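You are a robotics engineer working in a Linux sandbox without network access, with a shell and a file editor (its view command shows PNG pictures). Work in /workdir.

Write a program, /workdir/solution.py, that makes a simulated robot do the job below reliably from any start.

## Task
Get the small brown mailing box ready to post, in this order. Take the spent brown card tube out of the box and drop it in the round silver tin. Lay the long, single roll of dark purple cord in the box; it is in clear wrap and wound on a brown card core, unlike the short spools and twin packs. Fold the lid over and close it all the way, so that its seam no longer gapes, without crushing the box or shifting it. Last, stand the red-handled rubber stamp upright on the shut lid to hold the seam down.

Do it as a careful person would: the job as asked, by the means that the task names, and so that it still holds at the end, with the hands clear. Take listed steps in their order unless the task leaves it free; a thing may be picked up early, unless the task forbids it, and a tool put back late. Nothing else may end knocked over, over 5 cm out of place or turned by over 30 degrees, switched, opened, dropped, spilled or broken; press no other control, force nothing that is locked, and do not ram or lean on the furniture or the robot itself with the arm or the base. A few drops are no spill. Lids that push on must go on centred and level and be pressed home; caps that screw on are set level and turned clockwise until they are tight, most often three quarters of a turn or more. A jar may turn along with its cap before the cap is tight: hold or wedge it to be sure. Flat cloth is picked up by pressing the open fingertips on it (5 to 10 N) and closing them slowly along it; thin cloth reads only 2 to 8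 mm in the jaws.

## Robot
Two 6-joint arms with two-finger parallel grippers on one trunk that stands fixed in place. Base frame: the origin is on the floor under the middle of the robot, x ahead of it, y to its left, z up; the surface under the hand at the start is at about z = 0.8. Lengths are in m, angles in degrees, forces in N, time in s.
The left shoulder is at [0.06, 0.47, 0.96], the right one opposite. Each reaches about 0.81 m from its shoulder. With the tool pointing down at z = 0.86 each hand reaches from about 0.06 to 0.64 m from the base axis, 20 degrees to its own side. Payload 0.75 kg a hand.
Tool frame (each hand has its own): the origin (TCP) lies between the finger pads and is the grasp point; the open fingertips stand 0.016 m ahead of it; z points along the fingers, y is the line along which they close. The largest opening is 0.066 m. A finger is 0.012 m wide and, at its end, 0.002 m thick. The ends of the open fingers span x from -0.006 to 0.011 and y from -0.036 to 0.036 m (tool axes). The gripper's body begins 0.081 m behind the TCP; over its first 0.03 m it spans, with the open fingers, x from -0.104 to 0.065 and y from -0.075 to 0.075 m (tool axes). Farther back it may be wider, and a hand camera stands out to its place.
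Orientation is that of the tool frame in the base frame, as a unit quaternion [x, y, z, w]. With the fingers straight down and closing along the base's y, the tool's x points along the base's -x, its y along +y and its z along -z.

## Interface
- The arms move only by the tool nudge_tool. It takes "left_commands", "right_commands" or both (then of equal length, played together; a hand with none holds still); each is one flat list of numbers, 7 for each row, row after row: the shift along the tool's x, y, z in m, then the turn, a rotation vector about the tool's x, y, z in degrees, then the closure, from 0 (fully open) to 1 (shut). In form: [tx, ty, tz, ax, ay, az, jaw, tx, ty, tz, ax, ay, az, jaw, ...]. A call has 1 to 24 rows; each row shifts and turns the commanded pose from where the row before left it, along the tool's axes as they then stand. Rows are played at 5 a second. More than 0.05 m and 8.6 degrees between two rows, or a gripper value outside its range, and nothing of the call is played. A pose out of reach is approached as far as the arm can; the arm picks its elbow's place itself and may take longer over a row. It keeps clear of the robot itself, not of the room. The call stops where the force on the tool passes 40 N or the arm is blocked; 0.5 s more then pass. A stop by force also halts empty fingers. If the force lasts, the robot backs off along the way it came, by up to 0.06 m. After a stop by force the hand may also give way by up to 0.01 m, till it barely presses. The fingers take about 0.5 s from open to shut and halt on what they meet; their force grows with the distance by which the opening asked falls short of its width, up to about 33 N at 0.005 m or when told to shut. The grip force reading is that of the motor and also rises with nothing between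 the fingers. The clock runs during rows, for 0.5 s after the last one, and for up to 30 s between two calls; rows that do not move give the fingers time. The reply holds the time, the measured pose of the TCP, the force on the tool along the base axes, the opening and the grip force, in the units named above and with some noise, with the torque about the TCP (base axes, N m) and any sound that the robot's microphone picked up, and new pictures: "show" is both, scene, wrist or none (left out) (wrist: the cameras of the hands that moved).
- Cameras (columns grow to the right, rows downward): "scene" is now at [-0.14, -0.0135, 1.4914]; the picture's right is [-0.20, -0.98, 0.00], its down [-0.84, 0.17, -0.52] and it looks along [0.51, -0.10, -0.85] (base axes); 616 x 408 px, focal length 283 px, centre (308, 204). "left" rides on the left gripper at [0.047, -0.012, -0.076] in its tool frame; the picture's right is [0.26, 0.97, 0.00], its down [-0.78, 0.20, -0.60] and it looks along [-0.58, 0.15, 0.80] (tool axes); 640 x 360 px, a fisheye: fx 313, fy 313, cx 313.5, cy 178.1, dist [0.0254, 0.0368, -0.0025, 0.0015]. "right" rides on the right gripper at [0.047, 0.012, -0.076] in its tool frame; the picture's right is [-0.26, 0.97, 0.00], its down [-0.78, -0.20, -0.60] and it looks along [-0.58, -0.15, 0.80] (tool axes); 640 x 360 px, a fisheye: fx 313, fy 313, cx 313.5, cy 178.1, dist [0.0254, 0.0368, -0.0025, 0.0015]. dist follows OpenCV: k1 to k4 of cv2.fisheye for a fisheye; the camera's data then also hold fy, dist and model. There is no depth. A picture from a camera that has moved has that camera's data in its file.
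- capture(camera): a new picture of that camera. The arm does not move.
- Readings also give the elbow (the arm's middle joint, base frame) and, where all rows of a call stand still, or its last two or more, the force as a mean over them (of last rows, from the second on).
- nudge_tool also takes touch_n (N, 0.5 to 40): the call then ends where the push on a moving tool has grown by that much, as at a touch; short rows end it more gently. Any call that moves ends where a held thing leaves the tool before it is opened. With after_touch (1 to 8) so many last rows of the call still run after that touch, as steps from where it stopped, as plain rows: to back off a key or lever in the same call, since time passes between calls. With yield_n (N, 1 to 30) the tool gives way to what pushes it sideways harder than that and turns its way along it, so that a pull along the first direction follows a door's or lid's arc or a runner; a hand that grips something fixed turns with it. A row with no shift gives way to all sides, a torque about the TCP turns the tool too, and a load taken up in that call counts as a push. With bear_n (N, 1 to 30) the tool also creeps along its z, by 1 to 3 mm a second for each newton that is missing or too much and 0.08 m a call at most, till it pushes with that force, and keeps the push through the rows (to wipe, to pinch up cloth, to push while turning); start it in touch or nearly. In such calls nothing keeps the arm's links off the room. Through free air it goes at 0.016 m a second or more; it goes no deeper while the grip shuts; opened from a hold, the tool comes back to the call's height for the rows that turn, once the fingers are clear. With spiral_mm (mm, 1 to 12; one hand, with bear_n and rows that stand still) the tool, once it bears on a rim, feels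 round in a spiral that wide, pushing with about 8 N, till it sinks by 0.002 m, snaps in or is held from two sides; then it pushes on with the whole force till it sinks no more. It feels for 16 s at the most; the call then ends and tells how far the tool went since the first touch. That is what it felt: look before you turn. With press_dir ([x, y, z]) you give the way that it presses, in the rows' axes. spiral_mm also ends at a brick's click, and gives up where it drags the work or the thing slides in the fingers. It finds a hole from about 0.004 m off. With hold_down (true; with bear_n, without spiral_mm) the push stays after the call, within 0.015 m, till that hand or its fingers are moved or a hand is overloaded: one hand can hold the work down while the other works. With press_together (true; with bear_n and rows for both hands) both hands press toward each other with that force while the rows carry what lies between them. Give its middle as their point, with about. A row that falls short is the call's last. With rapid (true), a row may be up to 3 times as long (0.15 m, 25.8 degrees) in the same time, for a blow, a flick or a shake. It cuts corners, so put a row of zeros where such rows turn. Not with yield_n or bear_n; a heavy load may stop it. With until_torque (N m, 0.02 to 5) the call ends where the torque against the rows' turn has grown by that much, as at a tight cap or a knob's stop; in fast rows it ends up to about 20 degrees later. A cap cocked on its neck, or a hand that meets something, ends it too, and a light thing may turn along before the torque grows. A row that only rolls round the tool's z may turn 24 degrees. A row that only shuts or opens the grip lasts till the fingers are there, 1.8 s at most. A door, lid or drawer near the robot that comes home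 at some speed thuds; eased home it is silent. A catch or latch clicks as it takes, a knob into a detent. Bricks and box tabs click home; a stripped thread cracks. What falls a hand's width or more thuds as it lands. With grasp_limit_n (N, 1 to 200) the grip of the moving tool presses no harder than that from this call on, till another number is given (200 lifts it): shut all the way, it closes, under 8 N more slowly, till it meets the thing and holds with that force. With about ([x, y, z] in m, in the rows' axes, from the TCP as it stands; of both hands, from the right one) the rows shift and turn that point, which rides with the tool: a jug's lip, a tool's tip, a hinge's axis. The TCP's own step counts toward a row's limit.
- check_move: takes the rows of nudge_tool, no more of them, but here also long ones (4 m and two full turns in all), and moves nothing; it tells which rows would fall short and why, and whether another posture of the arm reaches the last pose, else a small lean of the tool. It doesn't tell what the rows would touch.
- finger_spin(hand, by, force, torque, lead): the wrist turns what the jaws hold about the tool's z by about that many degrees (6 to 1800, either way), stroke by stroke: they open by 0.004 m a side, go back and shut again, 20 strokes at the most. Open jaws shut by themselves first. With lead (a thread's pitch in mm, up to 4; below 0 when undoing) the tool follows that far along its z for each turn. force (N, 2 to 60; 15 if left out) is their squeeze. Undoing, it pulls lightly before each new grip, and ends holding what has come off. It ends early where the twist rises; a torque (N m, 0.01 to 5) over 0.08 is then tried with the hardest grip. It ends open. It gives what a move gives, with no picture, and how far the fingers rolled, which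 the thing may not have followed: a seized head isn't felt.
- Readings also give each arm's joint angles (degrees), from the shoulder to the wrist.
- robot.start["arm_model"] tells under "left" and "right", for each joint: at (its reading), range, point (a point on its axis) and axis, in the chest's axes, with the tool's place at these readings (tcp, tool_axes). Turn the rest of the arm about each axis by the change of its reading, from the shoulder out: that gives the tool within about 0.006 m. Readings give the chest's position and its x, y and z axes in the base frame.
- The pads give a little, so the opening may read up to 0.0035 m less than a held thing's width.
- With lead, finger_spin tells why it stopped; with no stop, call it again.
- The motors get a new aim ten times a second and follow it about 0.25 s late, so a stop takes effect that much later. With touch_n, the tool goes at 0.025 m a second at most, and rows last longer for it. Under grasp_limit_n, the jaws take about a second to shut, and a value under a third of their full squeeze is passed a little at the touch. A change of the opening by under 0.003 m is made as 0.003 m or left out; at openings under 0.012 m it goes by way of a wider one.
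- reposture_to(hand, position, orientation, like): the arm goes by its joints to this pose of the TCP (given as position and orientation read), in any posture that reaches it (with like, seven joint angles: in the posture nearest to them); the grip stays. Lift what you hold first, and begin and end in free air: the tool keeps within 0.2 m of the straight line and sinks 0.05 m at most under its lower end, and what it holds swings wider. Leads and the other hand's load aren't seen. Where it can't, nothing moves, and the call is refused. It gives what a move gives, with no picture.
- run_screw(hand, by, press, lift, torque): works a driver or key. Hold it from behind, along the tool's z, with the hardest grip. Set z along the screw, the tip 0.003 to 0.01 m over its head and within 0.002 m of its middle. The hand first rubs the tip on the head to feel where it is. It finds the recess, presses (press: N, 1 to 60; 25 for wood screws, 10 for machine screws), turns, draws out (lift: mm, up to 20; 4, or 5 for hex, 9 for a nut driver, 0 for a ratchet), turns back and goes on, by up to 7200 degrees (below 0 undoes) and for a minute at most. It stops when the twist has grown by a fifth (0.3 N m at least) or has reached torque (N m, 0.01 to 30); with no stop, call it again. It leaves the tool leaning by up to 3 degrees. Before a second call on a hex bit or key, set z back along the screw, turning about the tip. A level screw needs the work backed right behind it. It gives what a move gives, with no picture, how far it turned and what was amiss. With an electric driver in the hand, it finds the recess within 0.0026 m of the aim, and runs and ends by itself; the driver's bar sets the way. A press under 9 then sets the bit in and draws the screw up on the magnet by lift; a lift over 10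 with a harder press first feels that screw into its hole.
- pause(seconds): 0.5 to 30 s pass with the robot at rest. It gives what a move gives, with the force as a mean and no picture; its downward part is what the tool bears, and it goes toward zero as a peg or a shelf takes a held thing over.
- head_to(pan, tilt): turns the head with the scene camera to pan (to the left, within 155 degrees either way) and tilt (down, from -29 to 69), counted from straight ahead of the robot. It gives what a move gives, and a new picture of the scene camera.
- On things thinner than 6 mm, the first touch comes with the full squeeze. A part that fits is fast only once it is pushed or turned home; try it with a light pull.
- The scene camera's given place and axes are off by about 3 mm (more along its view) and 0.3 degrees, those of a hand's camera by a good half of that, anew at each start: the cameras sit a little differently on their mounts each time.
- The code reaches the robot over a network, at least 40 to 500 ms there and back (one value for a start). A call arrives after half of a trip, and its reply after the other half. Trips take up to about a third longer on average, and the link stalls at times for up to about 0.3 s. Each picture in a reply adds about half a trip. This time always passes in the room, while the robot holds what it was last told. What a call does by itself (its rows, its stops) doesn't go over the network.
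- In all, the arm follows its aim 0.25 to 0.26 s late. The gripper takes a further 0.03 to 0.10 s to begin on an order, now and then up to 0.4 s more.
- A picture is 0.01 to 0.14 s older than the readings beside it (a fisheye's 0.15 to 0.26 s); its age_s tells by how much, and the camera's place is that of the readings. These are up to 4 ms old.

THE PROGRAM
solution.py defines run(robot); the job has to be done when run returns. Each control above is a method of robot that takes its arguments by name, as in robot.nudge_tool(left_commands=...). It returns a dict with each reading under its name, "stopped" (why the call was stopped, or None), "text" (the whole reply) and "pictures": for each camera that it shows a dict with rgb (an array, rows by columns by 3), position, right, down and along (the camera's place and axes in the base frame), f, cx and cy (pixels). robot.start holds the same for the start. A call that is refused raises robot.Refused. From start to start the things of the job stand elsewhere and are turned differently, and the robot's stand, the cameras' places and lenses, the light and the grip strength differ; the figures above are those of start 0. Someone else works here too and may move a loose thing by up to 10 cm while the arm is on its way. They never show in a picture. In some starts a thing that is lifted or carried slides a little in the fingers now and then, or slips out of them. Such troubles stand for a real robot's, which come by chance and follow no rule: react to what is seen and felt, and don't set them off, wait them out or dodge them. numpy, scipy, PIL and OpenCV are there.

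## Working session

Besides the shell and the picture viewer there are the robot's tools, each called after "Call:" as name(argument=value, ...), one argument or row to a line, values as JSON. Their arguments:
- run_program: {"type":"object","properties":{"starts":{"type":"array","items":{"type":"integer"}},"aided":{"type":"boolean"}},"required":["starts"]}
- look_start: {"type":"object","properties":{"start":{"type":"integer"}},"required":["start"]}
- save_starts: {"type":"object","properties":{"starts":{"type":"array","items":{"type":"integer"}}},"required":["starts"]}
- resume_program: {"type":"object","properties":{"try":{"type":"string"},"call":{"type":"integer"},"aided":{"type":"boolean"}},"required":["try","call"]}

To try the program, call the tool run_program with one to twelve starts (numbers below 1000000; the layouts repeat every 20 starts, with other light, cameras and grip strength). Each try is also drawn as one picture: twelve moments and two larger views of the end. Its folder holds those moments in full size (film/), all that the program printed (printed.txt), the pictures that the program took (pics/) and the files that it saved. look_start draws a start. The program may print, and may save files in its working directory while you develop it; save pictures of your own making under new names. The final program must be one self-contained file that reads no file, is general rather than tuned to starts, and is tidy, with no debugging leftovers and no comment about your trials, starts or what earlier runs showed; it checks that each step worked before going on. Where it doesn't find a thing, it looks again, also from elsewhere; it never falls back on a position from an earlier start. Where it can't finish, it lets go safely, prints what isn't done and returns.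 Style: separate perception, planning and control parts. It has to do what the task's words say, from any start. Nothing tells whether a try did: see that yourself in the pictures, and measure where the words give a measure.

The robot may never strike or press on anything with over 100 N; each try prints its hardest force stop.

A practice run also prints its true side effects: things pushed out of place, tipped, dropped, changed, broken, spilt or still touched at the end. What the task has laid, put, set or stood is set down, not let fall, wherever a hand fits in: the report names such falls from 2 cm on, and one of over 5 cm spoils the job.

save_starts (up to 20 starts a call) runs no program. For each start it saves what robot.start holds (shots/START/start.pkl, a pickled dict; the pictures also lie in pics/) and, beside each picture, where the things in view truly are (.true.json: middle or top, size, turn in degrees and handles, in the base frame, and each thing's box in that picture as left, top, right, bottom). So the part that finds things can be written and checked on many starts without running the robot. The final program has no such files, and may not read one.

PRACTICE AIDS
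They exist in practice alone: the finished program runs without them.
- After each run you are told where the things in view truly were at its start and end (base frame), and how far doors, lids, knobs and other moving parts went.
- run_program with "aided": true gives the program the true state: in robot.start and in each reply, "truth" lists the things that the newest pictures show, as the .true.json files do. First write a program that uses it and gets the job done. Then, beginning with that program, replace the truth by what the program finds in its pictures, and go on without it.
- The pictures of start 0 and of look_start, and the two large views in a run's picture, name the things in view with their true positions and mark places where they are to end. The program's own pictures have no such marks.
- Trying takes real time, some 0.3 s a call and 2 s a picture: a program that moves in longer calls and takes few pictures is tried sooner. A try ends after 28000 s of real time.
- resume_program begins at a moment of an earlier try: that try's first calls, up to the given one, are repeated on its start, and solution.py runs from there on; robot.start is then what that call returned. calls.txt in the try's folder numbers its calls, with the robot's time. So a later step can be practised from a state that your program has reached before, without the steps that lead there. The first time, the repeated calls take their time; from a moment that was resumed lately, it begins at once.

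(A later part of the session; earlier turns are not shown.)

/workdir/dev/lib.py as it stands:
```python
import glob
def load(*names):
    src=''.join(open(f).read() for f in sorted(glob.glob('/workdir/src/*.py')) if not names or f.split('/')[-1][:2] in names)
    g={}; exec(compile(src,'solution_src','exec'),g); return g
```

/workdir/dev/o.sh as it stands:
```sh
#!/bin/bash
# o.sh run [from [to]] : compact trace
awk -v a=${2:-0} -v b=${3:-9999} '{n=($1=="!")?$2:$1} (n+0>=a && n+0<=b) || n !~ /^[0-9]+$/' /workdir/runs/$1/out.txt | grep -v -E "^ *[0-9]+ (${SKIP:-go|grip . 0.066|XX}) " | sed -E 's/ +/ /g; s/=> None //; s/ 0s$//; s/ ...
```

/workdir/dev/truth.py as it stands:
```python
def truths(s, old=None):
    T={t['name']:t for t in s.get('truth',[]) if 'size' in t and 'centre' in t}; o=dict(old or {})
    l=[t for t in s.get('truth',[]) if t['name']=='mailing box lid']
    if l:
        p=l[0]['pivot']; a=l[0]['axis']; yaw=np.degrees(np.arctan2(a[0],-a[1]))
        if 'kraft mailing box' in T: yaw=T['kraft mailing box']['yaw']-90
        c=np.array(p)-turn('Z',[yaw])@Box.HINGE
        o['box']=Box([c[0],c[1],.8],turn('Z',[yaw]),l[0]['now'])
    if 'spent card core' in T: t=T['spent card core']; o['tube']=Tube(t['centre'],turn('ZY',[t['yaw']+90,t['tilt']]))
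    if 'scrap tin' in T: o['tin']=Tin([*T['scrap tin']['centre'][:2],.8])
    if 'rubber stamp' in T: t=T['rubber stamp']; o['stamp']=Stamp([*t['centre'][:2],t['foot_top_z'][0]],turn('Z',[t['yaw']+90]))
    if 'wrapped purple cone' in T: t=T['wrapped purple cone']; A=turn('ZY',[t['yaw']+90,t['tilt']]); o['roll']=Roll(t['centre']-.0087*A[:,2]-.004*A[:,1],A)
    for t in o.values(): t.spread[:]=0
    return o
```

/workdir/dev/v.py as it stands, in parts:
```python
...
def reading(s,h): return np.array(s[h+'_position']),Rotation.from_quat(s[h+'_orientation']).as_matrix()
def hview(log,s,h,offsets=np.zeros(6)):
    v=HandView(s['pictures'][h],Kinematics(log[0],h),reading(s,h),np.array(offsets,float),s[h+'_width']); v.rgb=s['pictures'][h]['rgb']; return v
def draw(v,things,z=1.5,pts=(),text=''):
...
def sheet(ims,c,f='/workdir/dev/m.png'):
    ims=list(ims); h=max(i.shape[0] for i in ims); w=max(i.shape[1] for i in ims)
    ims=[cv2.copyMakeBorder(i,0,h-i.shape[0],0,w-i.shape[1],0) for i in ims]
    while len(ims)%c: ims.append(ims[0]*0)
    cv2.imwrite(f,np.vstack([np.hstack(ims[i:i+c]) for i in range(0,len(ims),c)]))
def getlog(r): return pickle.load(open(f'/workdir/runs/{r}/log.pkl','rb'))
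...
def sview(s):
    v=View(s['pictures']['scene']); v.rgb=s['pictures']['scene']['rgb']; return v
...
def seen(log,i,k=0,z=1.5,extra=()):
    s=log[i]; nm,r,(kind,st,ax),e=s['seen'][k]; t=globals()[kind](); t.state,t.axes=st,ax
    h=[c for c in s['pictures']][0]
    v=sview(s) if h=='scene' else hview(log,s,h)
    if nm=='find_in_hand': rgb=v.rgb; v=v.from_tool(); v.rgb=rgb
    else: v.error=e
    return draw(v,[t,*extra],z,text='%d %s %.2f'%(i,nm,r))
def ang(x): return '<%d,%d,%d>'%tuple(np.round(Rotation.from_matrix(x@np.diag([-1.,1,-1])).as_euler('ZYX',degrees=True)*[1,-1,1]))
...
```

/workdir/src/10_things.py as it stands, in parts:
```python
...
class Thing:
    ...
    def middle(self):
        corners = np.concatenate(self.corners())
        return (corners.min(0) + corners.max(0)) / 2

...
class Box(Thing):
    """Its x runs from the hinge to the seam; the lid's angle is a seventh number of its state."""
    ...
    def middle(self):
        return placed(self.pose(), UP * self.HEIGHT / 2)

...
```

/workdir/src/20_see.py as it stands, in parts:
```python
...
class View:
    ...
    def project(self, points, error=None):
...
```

View /workdir/dev/m.png

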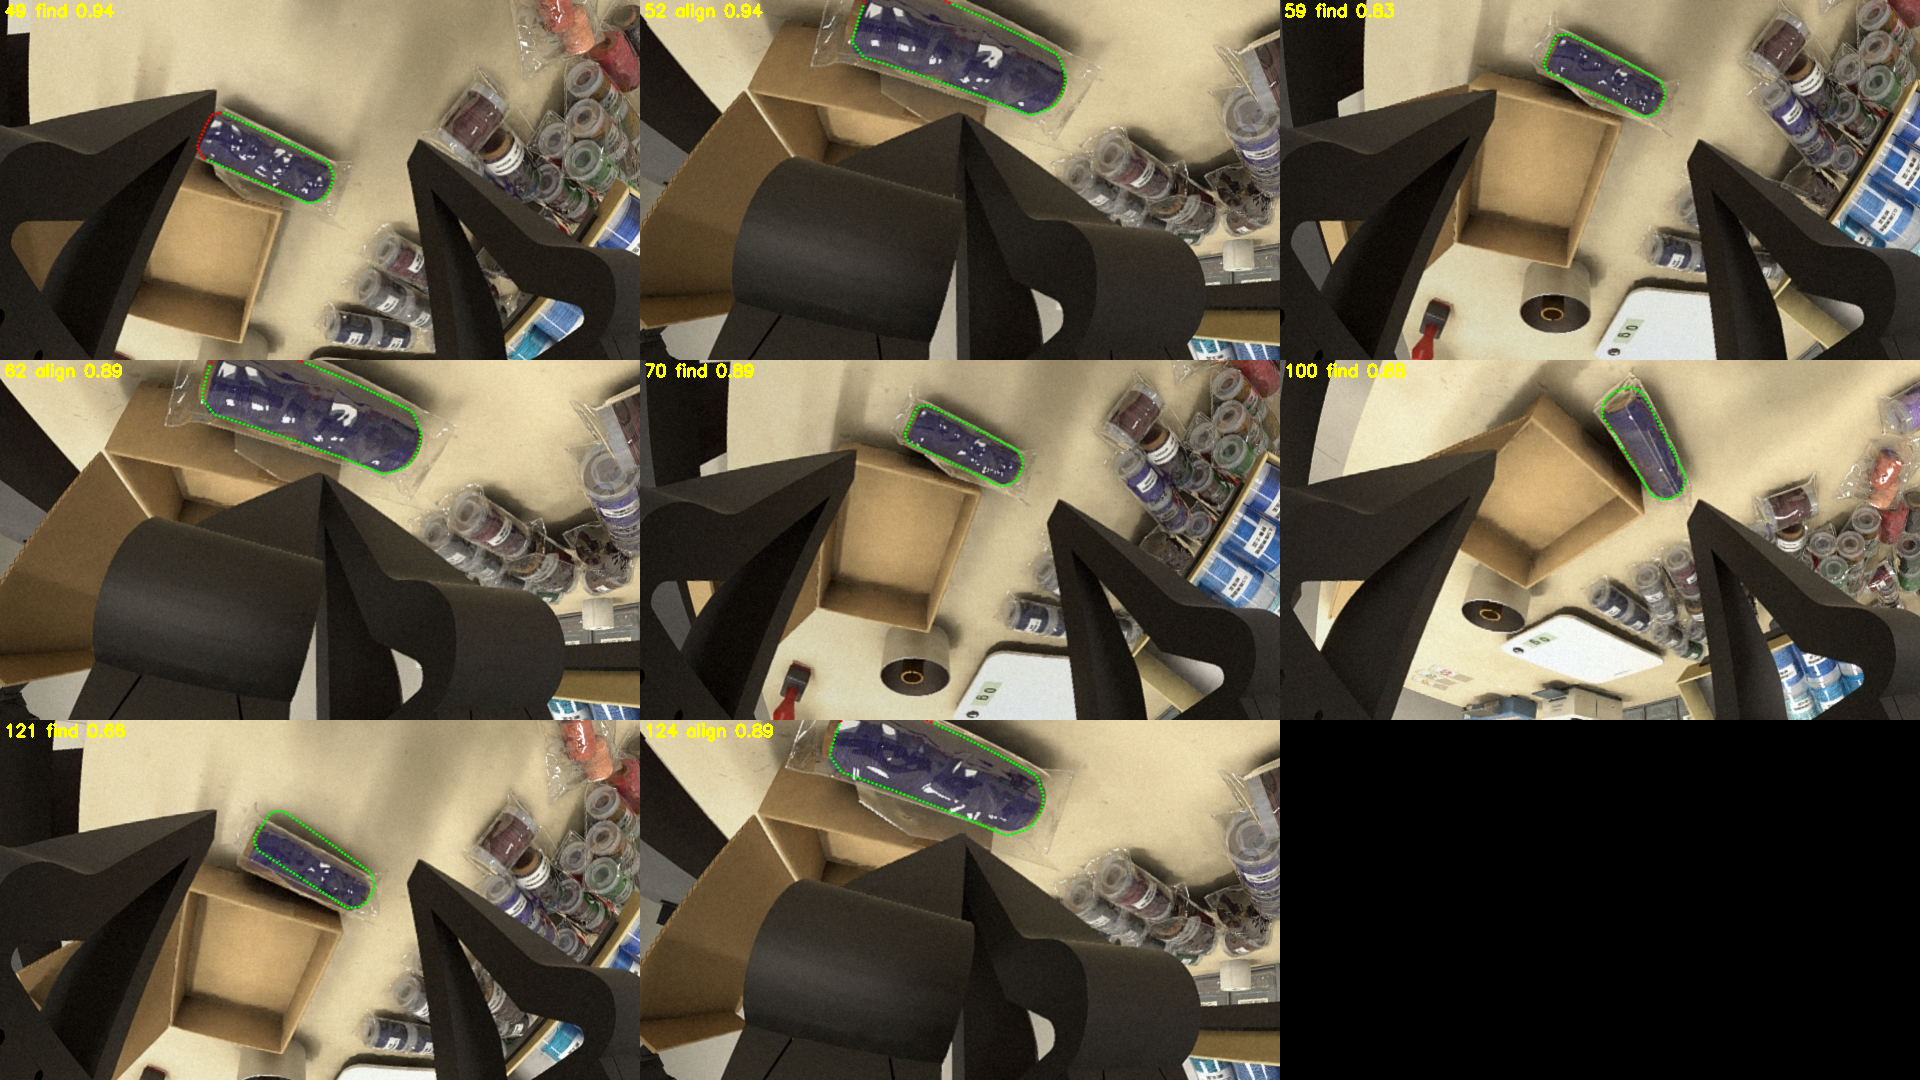

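```bash
cd /workdir && SKIP='go|grip|travel|settle|rise|bear_down|feel_floor|lower|find_in_hand|has_moved' bash dev/o.sh 019_start109 1 400 | sed -E 's/ e\[[^]]*\]//' | cut -c1-120 | awk 'NR>3' | head -150
```

```text
 3 find => S(.85 Roll[.438 .2659 .8152] z[1 -0 -0]) 3s
 6 find => S(1.00 Box[.3921 .0966] yaw 1.1 lid 109.8) 1s
 6 align => S(.98 Box[.3925 .0964] yaw -.3 lid 110.5) d[4 -3 3] 1s
 8 align => S(.84 Box[.3926 .097] yaw .7 lid 110.7) d[-2 -2 2]
 8 find => S(.76 Tube[.3932 .0949 .825] z[0 .01 1]) d[-0 0 -0] 5s
 8 plan_move => T(10.9 R ([.395 .088 .845] <90,42,8>) -> ([.454 -.102 .86] <45,10,0>) Tin) 5s
 14 find => S(.91 Box[.3924 .0973] yaw 1.4 lid 109.7) 1s
 14 align => S(.86 Box[.3922 .0967] yaw .9 lid 110.6) d[5 -9 -1] 1s
 16 align => S(.94 Tube[.3932 .0947 .825] z[0 .01 1]) d[-4 0 -2]
 20 pick R Tube ([.395 .088 .845] <90,42,8>) 0 => True 3s
 22 align => S(.60 Tin[.4511 -.1057 .8] z[0 0 1]) d[-1 1 2]
 26 put R <45,10,0> => True 2s
 29 align => S(.70 Tin[.4511 -.1056 .8] z[0 0 1]) d[1 -0 3]
 29 find => S(.91 Tube[.4567 -.0988 .8159] z[.66 .75 -.01]) d[-0 -0 -1] 4s
 32 find => S(.73 Roll[.4356 .2653 .8149] z[1 .02 -0]) d[0 -0 0] 4s
 32 plan_move => T(8.9 L ([.435 .265 .821] <1,2,0>) -> ([.389 .097 .827] <-89,2,-8>) Box) 1s
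 34 align => S(.85 Roll[.4359 .2653 .8149] z[1 .02 -0]) d[-1 -1 4]
 40 pick L Roll ([.435 .265 .821] <1,2,0>) 0 => True
 46 put L <-1,2,46> => True
 46 put_aside L 45
 49 find => S(.78 Roll[.4182 .2661 .815] z[1 .07 -0]) d[0 -0 0] 5s
 49 plan_move => T(9.0 L ([.418 .266 .821] <4,2,0>) -> ([.389 .097 .827] <-89,2,-8>) Box) 1s
 51 align => S(.79 Roll[.4183 .2661 .815] z[1 .06 -0]) d[-1 -1 3]
 57 pick L Roll ([.418 .266 .821] <4,2,0>) 0 => True
 64 put L <2,2,45> => True
 64 put_aside L 45
 67 find => S(.73 Roll[.4235 .2599 .815] z[1 .06 -0]) d[0 -0 0] 5s
 67 plan_move => T(9.0 L ([.423 .26 .821] <3,2,0>) -> ([.389 .097 .827] <-89,2,-8>) Box) 1s
 69 align => S(.73 Roll[.4238 .2598 .815] z[1 .05 -0]) d[-2 -1 3]
 75 pick L Roll ([.423 .26 .821] <3,2,0>) 0 => True
 81 put L <1,3,45> => True
 81 put_aside L 45
 84 find => S(.46 Roll[.4226 .2691 .8152] z[1 .01 -0]) d[0 -0 0] 4s
 86 find => S(.98 Roll[.4208 .2587 .8152] z[1 .02 0]) 3s
 88 find => S(.74 Roll[.419 .258 .8148] z[1 .05 -0]) d[0 -0 0] 5s
 88 plan_move => T(9.0 L ([.419 .258 .821] <3,2,0>) -> ([.389 .097 .827] <-89,2,-8>) Box) 1s
 91 align => S(.80 Roll[.4191 .258 .8148] z[1 .04 -0]) d[-0 -1 2]
 98 pick L Roll ([.419 .258 .821] <3,2,0>) 0 => True
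 105 put L <1,2,45> => True
 105 put_aside L 45
 108 find => S(.71 Roll[.422 .2513 .8151] z[1 .07 -0]) d[0 -0 0] 4s
 108 plan_move => T(9.1 L ([.422 .251 .821] <4,2,0>) -> ([.389 .097 .827] <-89,2,-8>) Box) 1s
 111 align => S(.76 Roll[.4222 .2513 .8151] z[1 .06 -0]) d[-2 -1 3]
 117 pick L Roll ([.422 .251 .821] <4,2,0>) 0 => True
 124 put L <2,2,45> => True
 124 put_aside L 45
 127 find => S(.72 Roll[.422 .245 .8151] z[1 .06 -0]) d[0 -0 0] 4s
 127 plan_move => T(9.1 L ([.422 .245 .821] <3,2,0>) -> ([.389 .097 .827] <-89,2,-8>) Box) 1s
 129 align => S(.65 Roll[.4222 .2449 .8151] z[1 .05 -0]) d[-1 -1 3]
 135 pick L Roll ([.422 .245 .821] <3,2,0>) 0 => True
 142 put L <1,2,45> => True
 142 put_aside L 45
 145 find => S(.69 Roll[.4221 .2444 .8151] z[1 .07 -0]) d[0 -0 0] 4s
 145 plan_move => T(9.1 L ([.422 .244 .821] <4,2,0>) -> ([.389 .097 .827] <-89,2,-8>) Box) 1s
 147 align => S(.69 Roll[.4223 .2444 .8151] z[1 .06 -0]) d[-1 -1 3]
 153 pick L Roll ([.422 .244 .821] <4,2,0>) 0 => True
 161 put L <2,2,46> => True
 161 put_aside L 45
 164 find => S(.73 Roll[.4194 .2444 .8151] z[1 .06 -0]) d[0 -0 0] 4s
 164 plan_move => T(9.1 L ([.419 .244 .821] <3,2,0>) -> ([.389 .097 .827] <-89,2,-8>) Box) 1s
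 167 align => S(.71 Roll[.4195 .2444 .8151] z[1 .05 -0]) d[-0 -0 2]
 174 pick L Roll ([.419 .244 .821] <3,2,0>) 0 => True
 180 put L <1,2,45> => True
 180 put_aside L 45
 183 find => S(.75 Roll[.4191 .2416 .8151] z[1 .06 -0]) d[0 -0 0] 4s
 183 plan_move => T(9.1 L ([.419 .242 .821] <3,2,0>) -> ([.389 .097 .827] <-89,2,-8>) Box) 1s
 185 align => S(.70 Roll[.4193 .2416 .8151] z[1 .05 -0]) d[-1 -0 3]
 191 pick L Roll ([.419 .242 .821] <3,2,0>) 0 => True
 197 put L <1,2,45> => True
 197 put_aside L 45
 200 find => S(.72 Roll[.4194 .2423 .8151] z[1 .06 -0]) d[0 -0 0] 4s
 200 plan_move => T(9.1 L ([.419 .242 .821] <3,2,0>) -> ([.389 .097 .827] <-89,2,-8>) Box) 1s
 202 align => S(.63 Roll[.4198 .2423 .8151] z[1 .05 -0]) d[-3 -1 4]
 208 pick L Roll ([.419 .242 .821] <3,2,0>) 0 => True
 214 put L <1,2,44> => True
 214 put_aside L 45
 217 find => S(.48 Roll[.4057 .2418 .8152] z[1 .05 0]) d[0 -0 0] 4s
 219 find => S(.98 Roll[.4204 .2426 .8152] z[1 .01 0]) 2s
 221 find => S(.69 Roll[.4189 .2417 .8149] z[1 .05 -0]) d[0 -0 0] 3s
 221 plan_move => T(9.1 L ([.419 .242 .821] <3,2,0>) -> ([.389 .097 .827] <-89,2,-8>) Box) 1s
 223 align => S(.70 Roll[.419 .2417 .8149] z[1 .04 -0]) d[-0 -1 2]
! 229 stopped in row 4 (L hand): the held thing L the tool; the commanded pose is now the measured one []
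 230 pick L Roll ([.419 .242 .821] <3,2,0>) 0 => True
 237 put L <1,2,45> => True
 237 put_aside L 45
 240 find => S(.72 Roll[.4199 .24 .8151] z[1 .07 -0]) d[0 -0 0] 4s
 240 plan_move => T(9.1 L ([.42 .24 .821] <4,2,0>) -> ([.389 .097 .827] <-89,2,-8>) Box) 1s
 242 align => S(.59 Roll[.4203 .2399 .8151] z[1 .06 -0]) d[-3 -1 4]
 250 pick L Roll ([.42 .24 .821] <4,2,0>) 0 => True
 252 align => S(.00 Box[.3922 .0966] yaw 1.2 lid 110.6) d[-0 0 -1]
 253 find => S(.83 Box[.3915 .0972] yaw 2.1 lid 109.3) 1s
 257 put L <-89,2,-8> => True 1s
 260 align => S(.83 Box[.3923 .0966] yaw .8 lid 111.5) d[-1 0 1]
 260 find => S(.78 Roll[.3847 .0916 .8189] z[-.07 1 0]) d[0 -0 0] 6s
 270 find => S(.91 Box[.3953 .0931] yaw -.7 lid .7)
 273 find => S(.90 Box[.3953 .0936] yaw -.7 lid .6)
 273 align => S(1.00 Box[.3951 .0932] yaw -.2 lid -.6) d[2 -4 -3] 1s
 275 find => S(.87 Stamp[.2877 -.1403 .7999] z[0 -0 1]) d[0 -0 0] 6s
 275 plan_move => T(2.1 L ([.288 -.14 .863] <-75,34,0>) -> ([.412 .093 .905] <-45,34,0>) Box)
 278 align => S(.91 Stamp[.2878 -.1401 .7999] z[0 -0 1]) d[-0 -2 -1]
 283 pick L Stamp ([.288 -.14 .863] <-75,34,0>) 0 => True
 285 align => S(.68 Box[.3949 .0933] yaw -.4 lid -1.5) d[1 0 -1]
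 287 align => S(.81 Box[.395 .0932] yaw -.8 lid -1.2) d[2 0 0]
 292 put L <-45,34,0> => True 4s
 295 align => S(.98 Box[.395 .0933] yaw -.5 lid -1.0) d[1 0 -1]
 295 find => S(.87 Stamp[.4136 .096 .8438] z[0 -.01 1]) d[0 -0 0] 6s
The box is ready to post.
```

```bash
cd /workdir && for r in runs/019* runs/017* runs/014*; do echo $r $(grep -E "grip (left|right) 0 12" $r/out.txt | sed -E 's/.*at \[ *([0-9.-]+) +([0-9.-]+) +([0-9.]+) *\] w0?([0-9.]+).*/z\3:w\4/' | head -12); done; SKIP='XX' bash dev/o.sh 019_start109 33 46 | cut -c1-140; SKIP='XX' bash dev/o.sh 019_start109 223 231 | cut -c1-140
```

```text
runs/019_start100 z0.8258:w.036 z0.8258:w.036 z0.8233:w.046
runs/019_start101 z0.8247:w.038 z0.8256:w.038 z0.8207:w.044
runs/019_start102 z0.8199:w.045
runs/019_start104 z0.8217:w.044
runs/019_start106 z0.8211:w.043
runs/019_start109 z0.8274:w.036 z0.8284:w.035 z0.8239:w.038 z0.8238:w.038 z0.8244:w.038 z0.8278:w.036 z0.8246:w.038 z0.8247:w.037 z0.8266:w.036 z0.8267:w.036 z0.8225:w.039 z0.8251:w.037
runs/019_start110 z0.8202:w.045
runs/019_start115 z0.8245:w.044
runs/019_start117 z0.8194:w.045
runs/019_start118 z0.8223:w.046
runs/017_start22 z0.822:w.046
runs/017_start23 z0.8197:w.043
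runs/017_start25 z0.8223:w.044
runs/017_start30 z0.8223:w.044 z0.8251:w.038
runs/017_start35 z0.8214:w.045
runs/017_start37 z0.8198:w.044
runs/014_start0 z0.8188:w.044
runs/014_start22 z0.8178:w.043
runs/014_start23 z0.8181:w.043
runs/014_start25 z0.8195:w.044
runs/014_start30 z0.8193:w.044
runs/014_start35 z0.8212:w.044
 33 travel L ([.434 .265 .861] <1,2,0>)
 33 settle L ([.434 .265 .861] <1,2,0>) .004 => True at [.4331 .2634 .859] w.066 F[3 -0 5]
 34 align => S(.85 Roll[.4359 .2653 .8149] z[1 .02 -0]) d[-1 -1 4] e[.8 -1.6 1.8 -3.7 -3.2 -1.5]
 35 go L ([.435 .265 .846] <1,2,0>) .006 => True at [.4351 .2645 .8455] w.066 F[1 -2 5]
 35 settle L ([.435 .265 .846] <1,2,0>) => True at [.4351 .2645 .8455] w.066 F[1 -2 5]
 36 go L ([.435 .265 .829] <1,2,0>) => True at [.4353 .2657 .8283] w.066 F[3 -2 5]
 37 bear_down L .023 3 at [.4358 .2661 .8204] w.066 F[-0 1 6]
 37 feel_floor L .800 => True at [.4358 .2661 .8175] w.066 F[-0 1 6]
 38 go L ([.435 .265 .821] <1,2,0>) => True at [.4355 .2665 .8217] w.066 F[1 -0 -8]
 39 grip L 0 12.000 at [.4371 .2652 .8274] w.036 F[3 -1 -2]
 40 rise L .025 => True at [.4382 .2643 .8553] w.032 F[-1 1 -8]
 40 pick L Roll ([.435 .265 .821] <1,2,0>) 0 => True
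 41 travel L ([.421 .263 .853] <-1,3,16>)
 42 find_in_hand Roll[.0021 0 .0125] z[-1 0 .05] => S(.00 None)
 42 settle L ([.421 .263 .853] <-1,3,16>) .005 => True at [.4229 .2623 .8517] w.032 F[-10 9 0]
 43 go L ([.421 .263 .841] <-1,3,16>) .006 => True at [.4207 .2633 .8419] w.032 F[2 -1 5]
 43 settle L ([.421 .263 .841] <-1,3,16>) => True at [.4207 .2633 .8419] w.032 F[2 -1 5]
 44 bear_down L .023 3 at [.4201 .2643 .8277] w.032 F[2 -4 11]
 44 lower L ([.421 .263 .827] <-1,3,16>) => True
 45 grip L .050 at [.4201 .2645 .8255] w.050 F[1 -0 5]
 46 rise L .040 [0 0 1] => True at [.4212 .2625 .8643] w.050 F[1 -0 -8]
 46 put L <-1,2,46> => True
 46 put_aside L 45
The box is ready to post.
 223 align => S(.70 Roll[.419 .2417 .8149] z[1 .04 -0]) d[-0 -1 2] e[.9 -1.4 1.8 -3.9 -3.5 -1.9]
 224 go L ([.418 .242 .846] <3,2,0>) .006 => True at [.4178 .2422 .8456] w.066 F[2 0 6]
 224 settle L ([.418 .242 .846] <3,2,0>) => True at [.4178 .2422 .8456] w.066 F[2 0 6]
 225 go L ([.419 .242 .829] <3,2,0>) => True at [.4175 .2417 .8286] w.066 F[3 -1 6]
 226 bear_down L .023 3 at [.4174 .2417 .8196] w.066 F[-3 2 6]
 226 feel_floor L .800 => True at [.4174 .2417 .8173] w.066 F[-3 2 6]
 227 go L ([.419 .242 .821] <3,2,0>) => True at [.419 .2402 .821] w.066 F[-4 2 -5]
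 228 grip L 0 12.000 at [.4204 .2408 .8225] w.039 F[2 -2 -0]
! 229 stopped in row 4 (L hand): the held thing L the tool; the commanded pose is now the measured one []
 230 rise L .025 => False at [.4224 .2412 .8487] w.032 F[-1 1 -1]
 230 pick L Roll ([.419 .242 .821] <3,2,0>) 0 => True
 231 travel L ([.421 .241 .849] <0,2,8>)
The box is ready to post.
```

```bash
cd /workdir && SKIP='XX' bash dev/o.sh 019_start118 42 72 | cut -c1-150; cd dev; cat > g4.py <<'EOF'
from v import *
log=getlog('019_start118')
for i in range(55,61):
    s=log[i]; print(i,s['call'][0],{k:(len(v)//7 if 'commands' in k else v) for k,v in s['call'][1].items()},s['left_position'],s['left_force'],ang(reading(s,'left')[1]))
EOF
python3 g4.py; grep -h "mailing box lid middle" /dev/null; cd ..; for r in runs/019*; do echo $r $(grep -E "find +=> S.*Box" $r/out.txt | sed -E 's/.*Box\[ *([0-9.-]+) +([0-9.e-]+) *\] yaw ([0-9.-]+) lid ([0-9.-]+).*/\1,\2:\4/' | sed 's/0\././g'| uniq | tail -7); done
```

```text
 42 rise L .025 => True at [.4352 .2219 .849] w.046 F[-1 0 -10]
 42 pick L Roll ([.436 .223 .821] <1,2,0>) 0 => True
 43 travel L ([.405 .054 .89] <-90,2,-8>)
 44 find_in_hand Roll[-.002 -0 .0072] z[-1 0 .03] => S(.00 None)
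 44 align => S(.07 Box[.3897 .0514] yaw -1.9 lid 112.6) d[7 12 -2] e[.1 -.5 .5 5.6 2.4 -1.9]
 45 find => S(.82 Box[.3925 .0518] yaw -.2 lid 116.1) 1s
 45 has_moved Box => False 1s
 45 settle L ([.405 .054 .89] <-90,2,-8>) .005 => True at [.4076 .054 .8901] w.046 F[-18 19 -3]
 46 go L ([.402 .054 .878] <-90,2,-8>) .006 => True at [.4024 .0535 .878] w.046 F[22 -22 -2]
 46 settle L ([.402 .054 .878] <-90,2,-8>) => True at [.4024 .0535 .878] w.046 F[22 -22 -2]
 47 go L ([.387 .054 .828] <-90,2,-8>) .005 => True at [.3874 .0541 .8292] w.046 F[6 -5 8]
 47 lower L ([.387 .054 .828] <-90,2,-8>) => True
 48 grip L .053 at [.3863 .0536 .8295] w.052 F[2 -2 9]
 49 rise L .076 [.3 .001 .998] => True at [.4112 .0536 .9128] w.053 F[-18 20 -4]
 49 put L <-90,2,-8> => True 1s
 50 travel L ([.388 .091 .957] <-90,-6,0>)
 51 grip L .066 at [.3863 .0916 .9514] w.066 F[14 -16 0]
 52 align => S(.65 Box[.3901 .0516] yaw -.8 lid 112.6) d[-4 4 -1] e[-.7 -.5 .6 3.6 2.8 -.8]
 52 find => S(.83 Roll[.3829 .0603 .8191] z[-.01 1 0]) d[-0 -0 -0] e[-.7 -.5 .6 3.6 2.8 -.8] 7s
 53 grip L 0 5 at [.3814 .0956 .9525] w.000 F[15 -18 2]
 54 travel L ([.277 .054 .926] <-60,18,0>)
 57 bear_down L .006 4 at [.4265 .0525 .8661] w.000 F[4 -5 9]
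 58 rise L .040 => True at [.4272 .0541 .9027] w.000 F[0 0 -9]
 59 travel L ([.39 .182 .976] <-90,20,0>)
 60 grip L .066 at [.3869 .1824 .9769] w.066 F[12 -9 -1]
 62 find => S(.89 Box[.397 .0503] yaw .0 lid -.2) 1s
 62 has_moved Box => True 1s
 63 travel L ([.397 .181 .976] <-90,20,0>)
 63 grip L .066 at [.3967 .1806 .9767] w.066 F[-14 7 -3]
 65 find => S(.84 Box[.3969 .0505] yaw -.1 lid -.2) 1s
 65 has_moved Box => False 1s
 65 align => S(.84 Box[.3968 .0505] yaw .5 lid 2.5) d[6 -4 2] e[-1.1 .1 -.8 4.6 2.7 -1.3] 1s
 66 grip L 0 5 at [.4036 .1767 .979] w.000 F[-1 1 3]
 67 travel L ([.424 .052 .896] <-45,18,0>)
 69 bear_down L .006 6 at [.4325 .0508 .8686] w.000 F[-4 3 10]
 70 rise L .040 => True at [.4336 .0505 .902] w.000 F[-0 0 -9]
 71 travel L ([.397 .181 .976] <-90,20,0>)
 72 grip L .066 at [.3951 .1823 .977] w.066 F[8 -6 -3]
The box is ready to post.
55 nudge_tool {'left_commands': 24, 'show': 'none'} [0.4278, 0.0429, 0.8908] [-12.5, 12.3, 0.6] <-58,21,-3>
56 nudge_tool {'left_commands': 20, 'show': 'none'} [0.4335, 0.0425, 0.8687] [4.6, -5.0, 12.9] <-57,22,-3>
57 nudge_tool {'left_commands': 5, 'show': 'none', 'bear_n': 4, 'press_dir': [0.32158239315745646, 0.005739816248670849, 0.9468642029988008]} [0.4337, 0.0424, 0.8689] [4.3, -5.3, 8.7] <-57,22,-3>
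58 nudge_tool {'left_commands': 6, 'show': 'none'} [0.4336, 0.0432, 0.9055] [0.3, 0.2, -8.6] <-57,22,-3>
59 nudge_tool {'left_commands': 6, 'show': 'none'} [0.3985, 0.1704, 0.9812] [13.7, -9.9, 0.2] <-88,24,1>
60 nudge_tool {'left_commands': 2, 'show': 'none', 'grasp_limit_n': 15.0} [0.3969, 0.1714, 0.9817] [11.6, -8.8, -1.3] <-88,24,0>
runs/019_start100 .3861,.003:111.4 .3861,.0017:111.5 .3862,.0029:111.4 .3868,.0028:111.4 .3892,.0138:-1.2 .3893,.0028:-1.2 .3893,.0032:-1.3
runs/019_start101 .3884,.0058:111.4 .388,.0055:111.7 .3885,.0059:111.5 .3893,.006:111.6 .3908,.019:-.1 .3907,.0067:-.2 .3906,.0068:-.1
runs/019_start102 .3877,.0008:11.4 .3881,.0005:11.8 .3879,.0008:11.7 .3887,.0008:11.7 .3909,.0019:.3
runs/019_start104 .3927,.0013:111.1 .3931,.0012:111.4 .3953,.0122:.5 .3952,.:.7 .3951,.0122:.9 .3951,.012:1.0 .3949,.0008:.6
runs/019_start106 .3878,.0028:97.9 .388,.0028:98.4 .3879,.0027:111.5 .3878,.003:111.8 .3846,-.0064:111.6
runs/019_start109 .3922,.0966:109.9 .3921,.0966:109.8 .3924,.0973:109.7 .3915,.0972:109.3 .3953,.0931:.7 .3953,.0936:.6
runs/019_start110 .3996,.099:11.8 .3994,.0988:11.9 .3997,.0993:11.8 .3991,.1047:11.4 .3993,.1047:11.7 .4022,.1008:.6 .4022,.1007:.6
runs/019_start115 .3867,.0431:111.1 .3865,.0429:111.1 .386,.043:11.8 .3869,.0428:111.2 .3887,.0484:-.8 .3887,.0485:-.8
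runs/019_start117 .3846,.0529:111.0 .3853,.0527:111.0 .385,.0531:111.0 .3857,.0532:111.3 .3886,.0616:-.4 .3887,.0617:-.4
runs/019_start118 .3925,.0518:116.1 .397,.0503:-.2 .3969,.0505:-.2 .3999,.0475:.1 .3999,.0475:.0 .4022,.045:.2 .402,.0451:.1
```

```bash
cd /workdir/dev && cat > g5.py <<'EOF'
from v import *
ims=[]
for r in ('019_start100','019_start101','019_start104','019_start117'):
    log=getlog(r)
    idx=[(i,k) for i,s in enumerate(log) for k,x in enumerate(s.get('seen',[])) if x[0]=='find' and x[2] and x[2][0]=='Box' and x[2][1][6]<20]
    for i,k in idx[:2]:
        s=log[i]; st=s['seen'][k][2][1]; v=sview(s); c=(v.project(st[:3]+[0,0,.02])*4).astype(int)
        im=seen(log,i,k,4); im=im[c[1]-160:c[1]+160,c[0]-240:c[0]+240].copy(); cv2.putText(im,'%s %d %.2f y%.4f'%(r[-3:],i,s['seen'][k][1],st[1]),(4,16),0,.55,(0,255,255),2); ims.append(im)
sheet(ims,4)
log=getlog('019_start118'); sheet([seen(log,65,1,1.5),seen(log,77,1,1.5)],2,'/workdir/dev/m2.png')
EOF
python3 g5.py
```

```text
(no output)
```

View /workdir/dev/m.png

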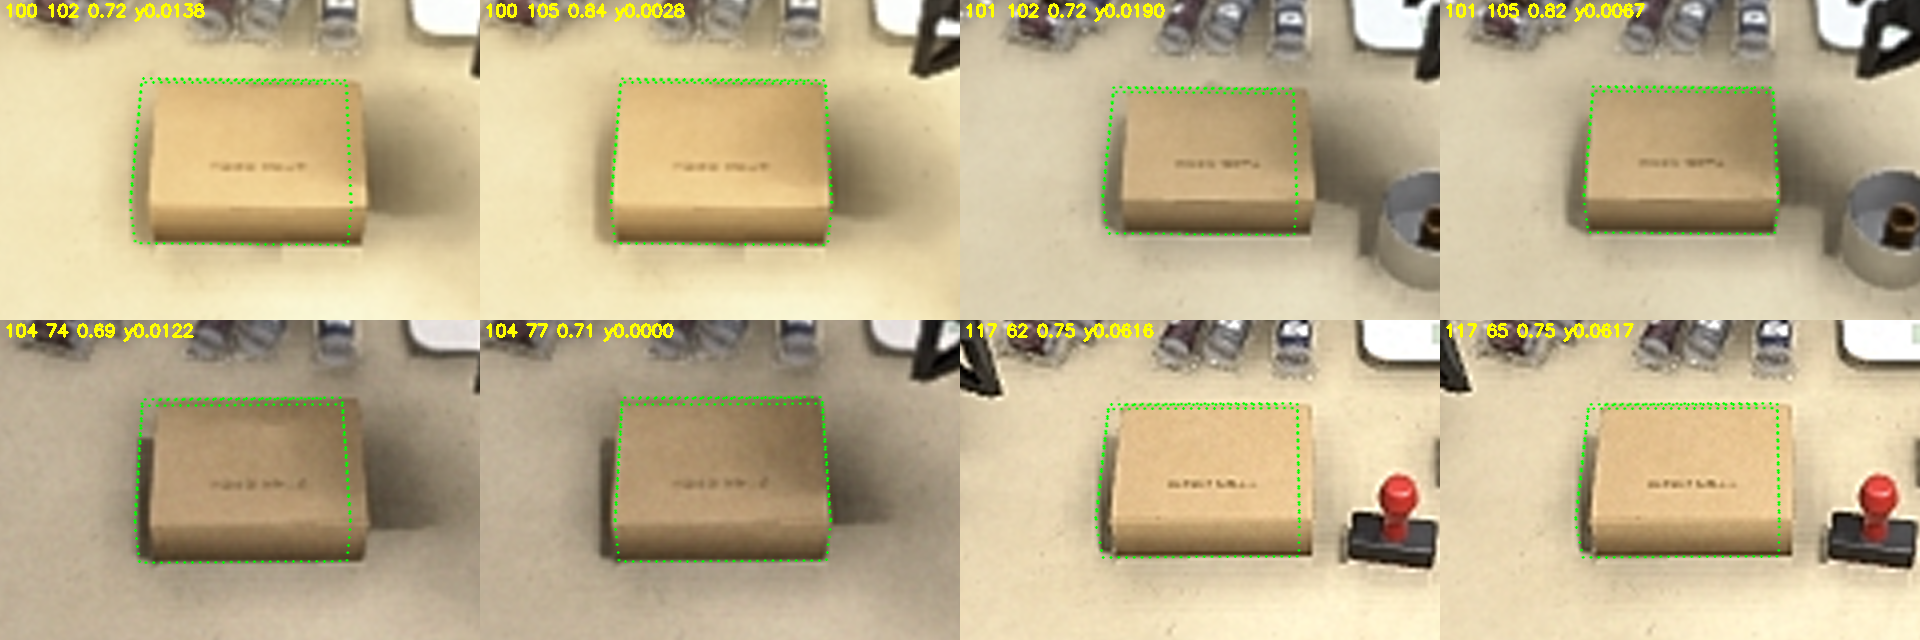

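View /workdir/dev/m2.png

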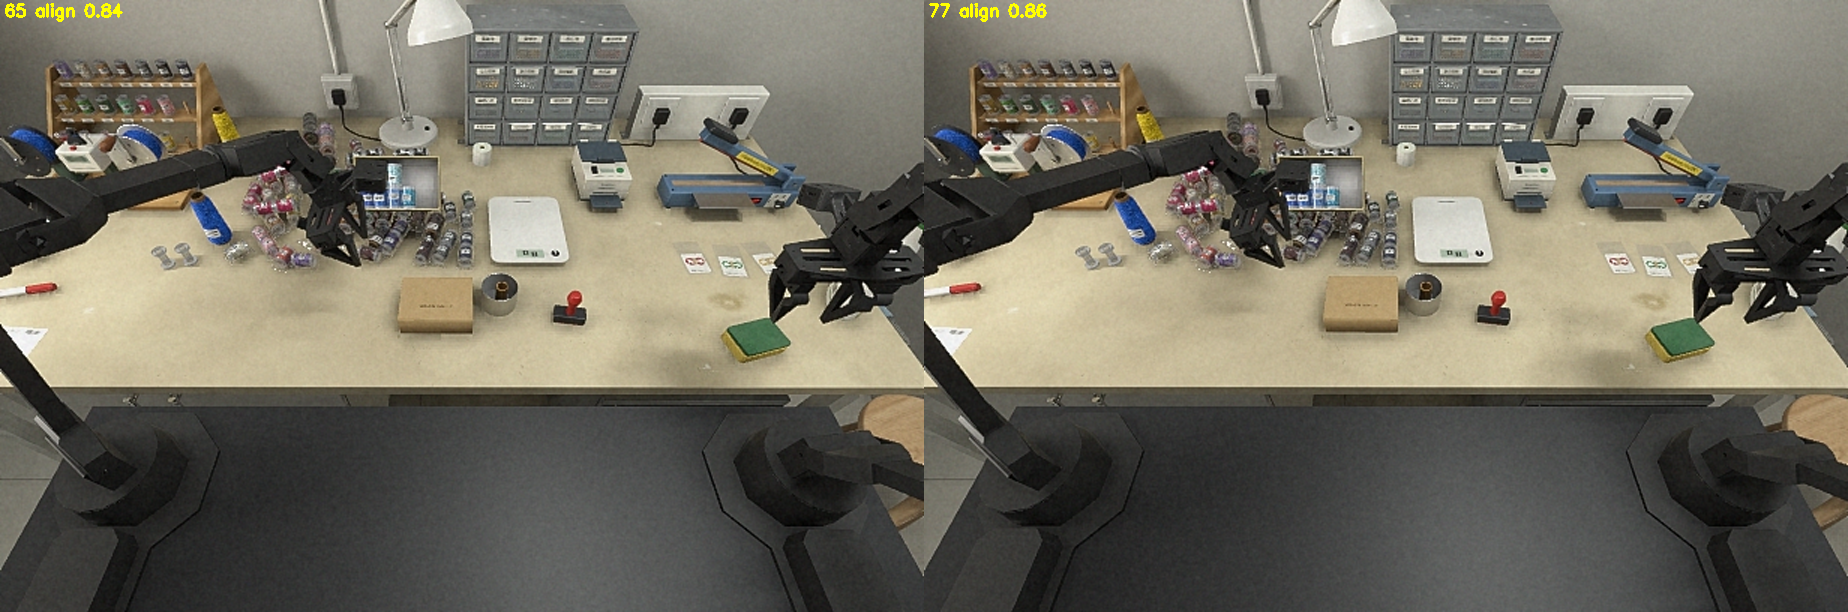

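```bash
cd /workdir/dev && cat > g6.py <<'EOF'
from v import *
ims=[]
for r,i in (('019_start118',65),('019_start118',77),('019_start109',273),('019_start117',65)):
    log=getlog(r); nm,rt,(kind,st,ax),e=log[i]['seen'][-1]; t=Box(); t.state,t.axes=st,ax
    h=list(log[i-1]['pictures'])[0]; v=hview(log,log[i-1],h,e); c=(v.project(t.middle())*3).astype(int)
    im=draw(v,[t],3); im=im[max(0,c[1]-300):c[1]+300,c[0]-400:c[0]+400].copy(); cv2.putText(im,'%s %.2f lid %.1f'%(r[-3:],rt,st[6]),(4,16),0,.55,(0,255,255),2); ims.append(im)
sheet(ims,2)
EOF
python3 g6.py
```

```text
(no output)
```

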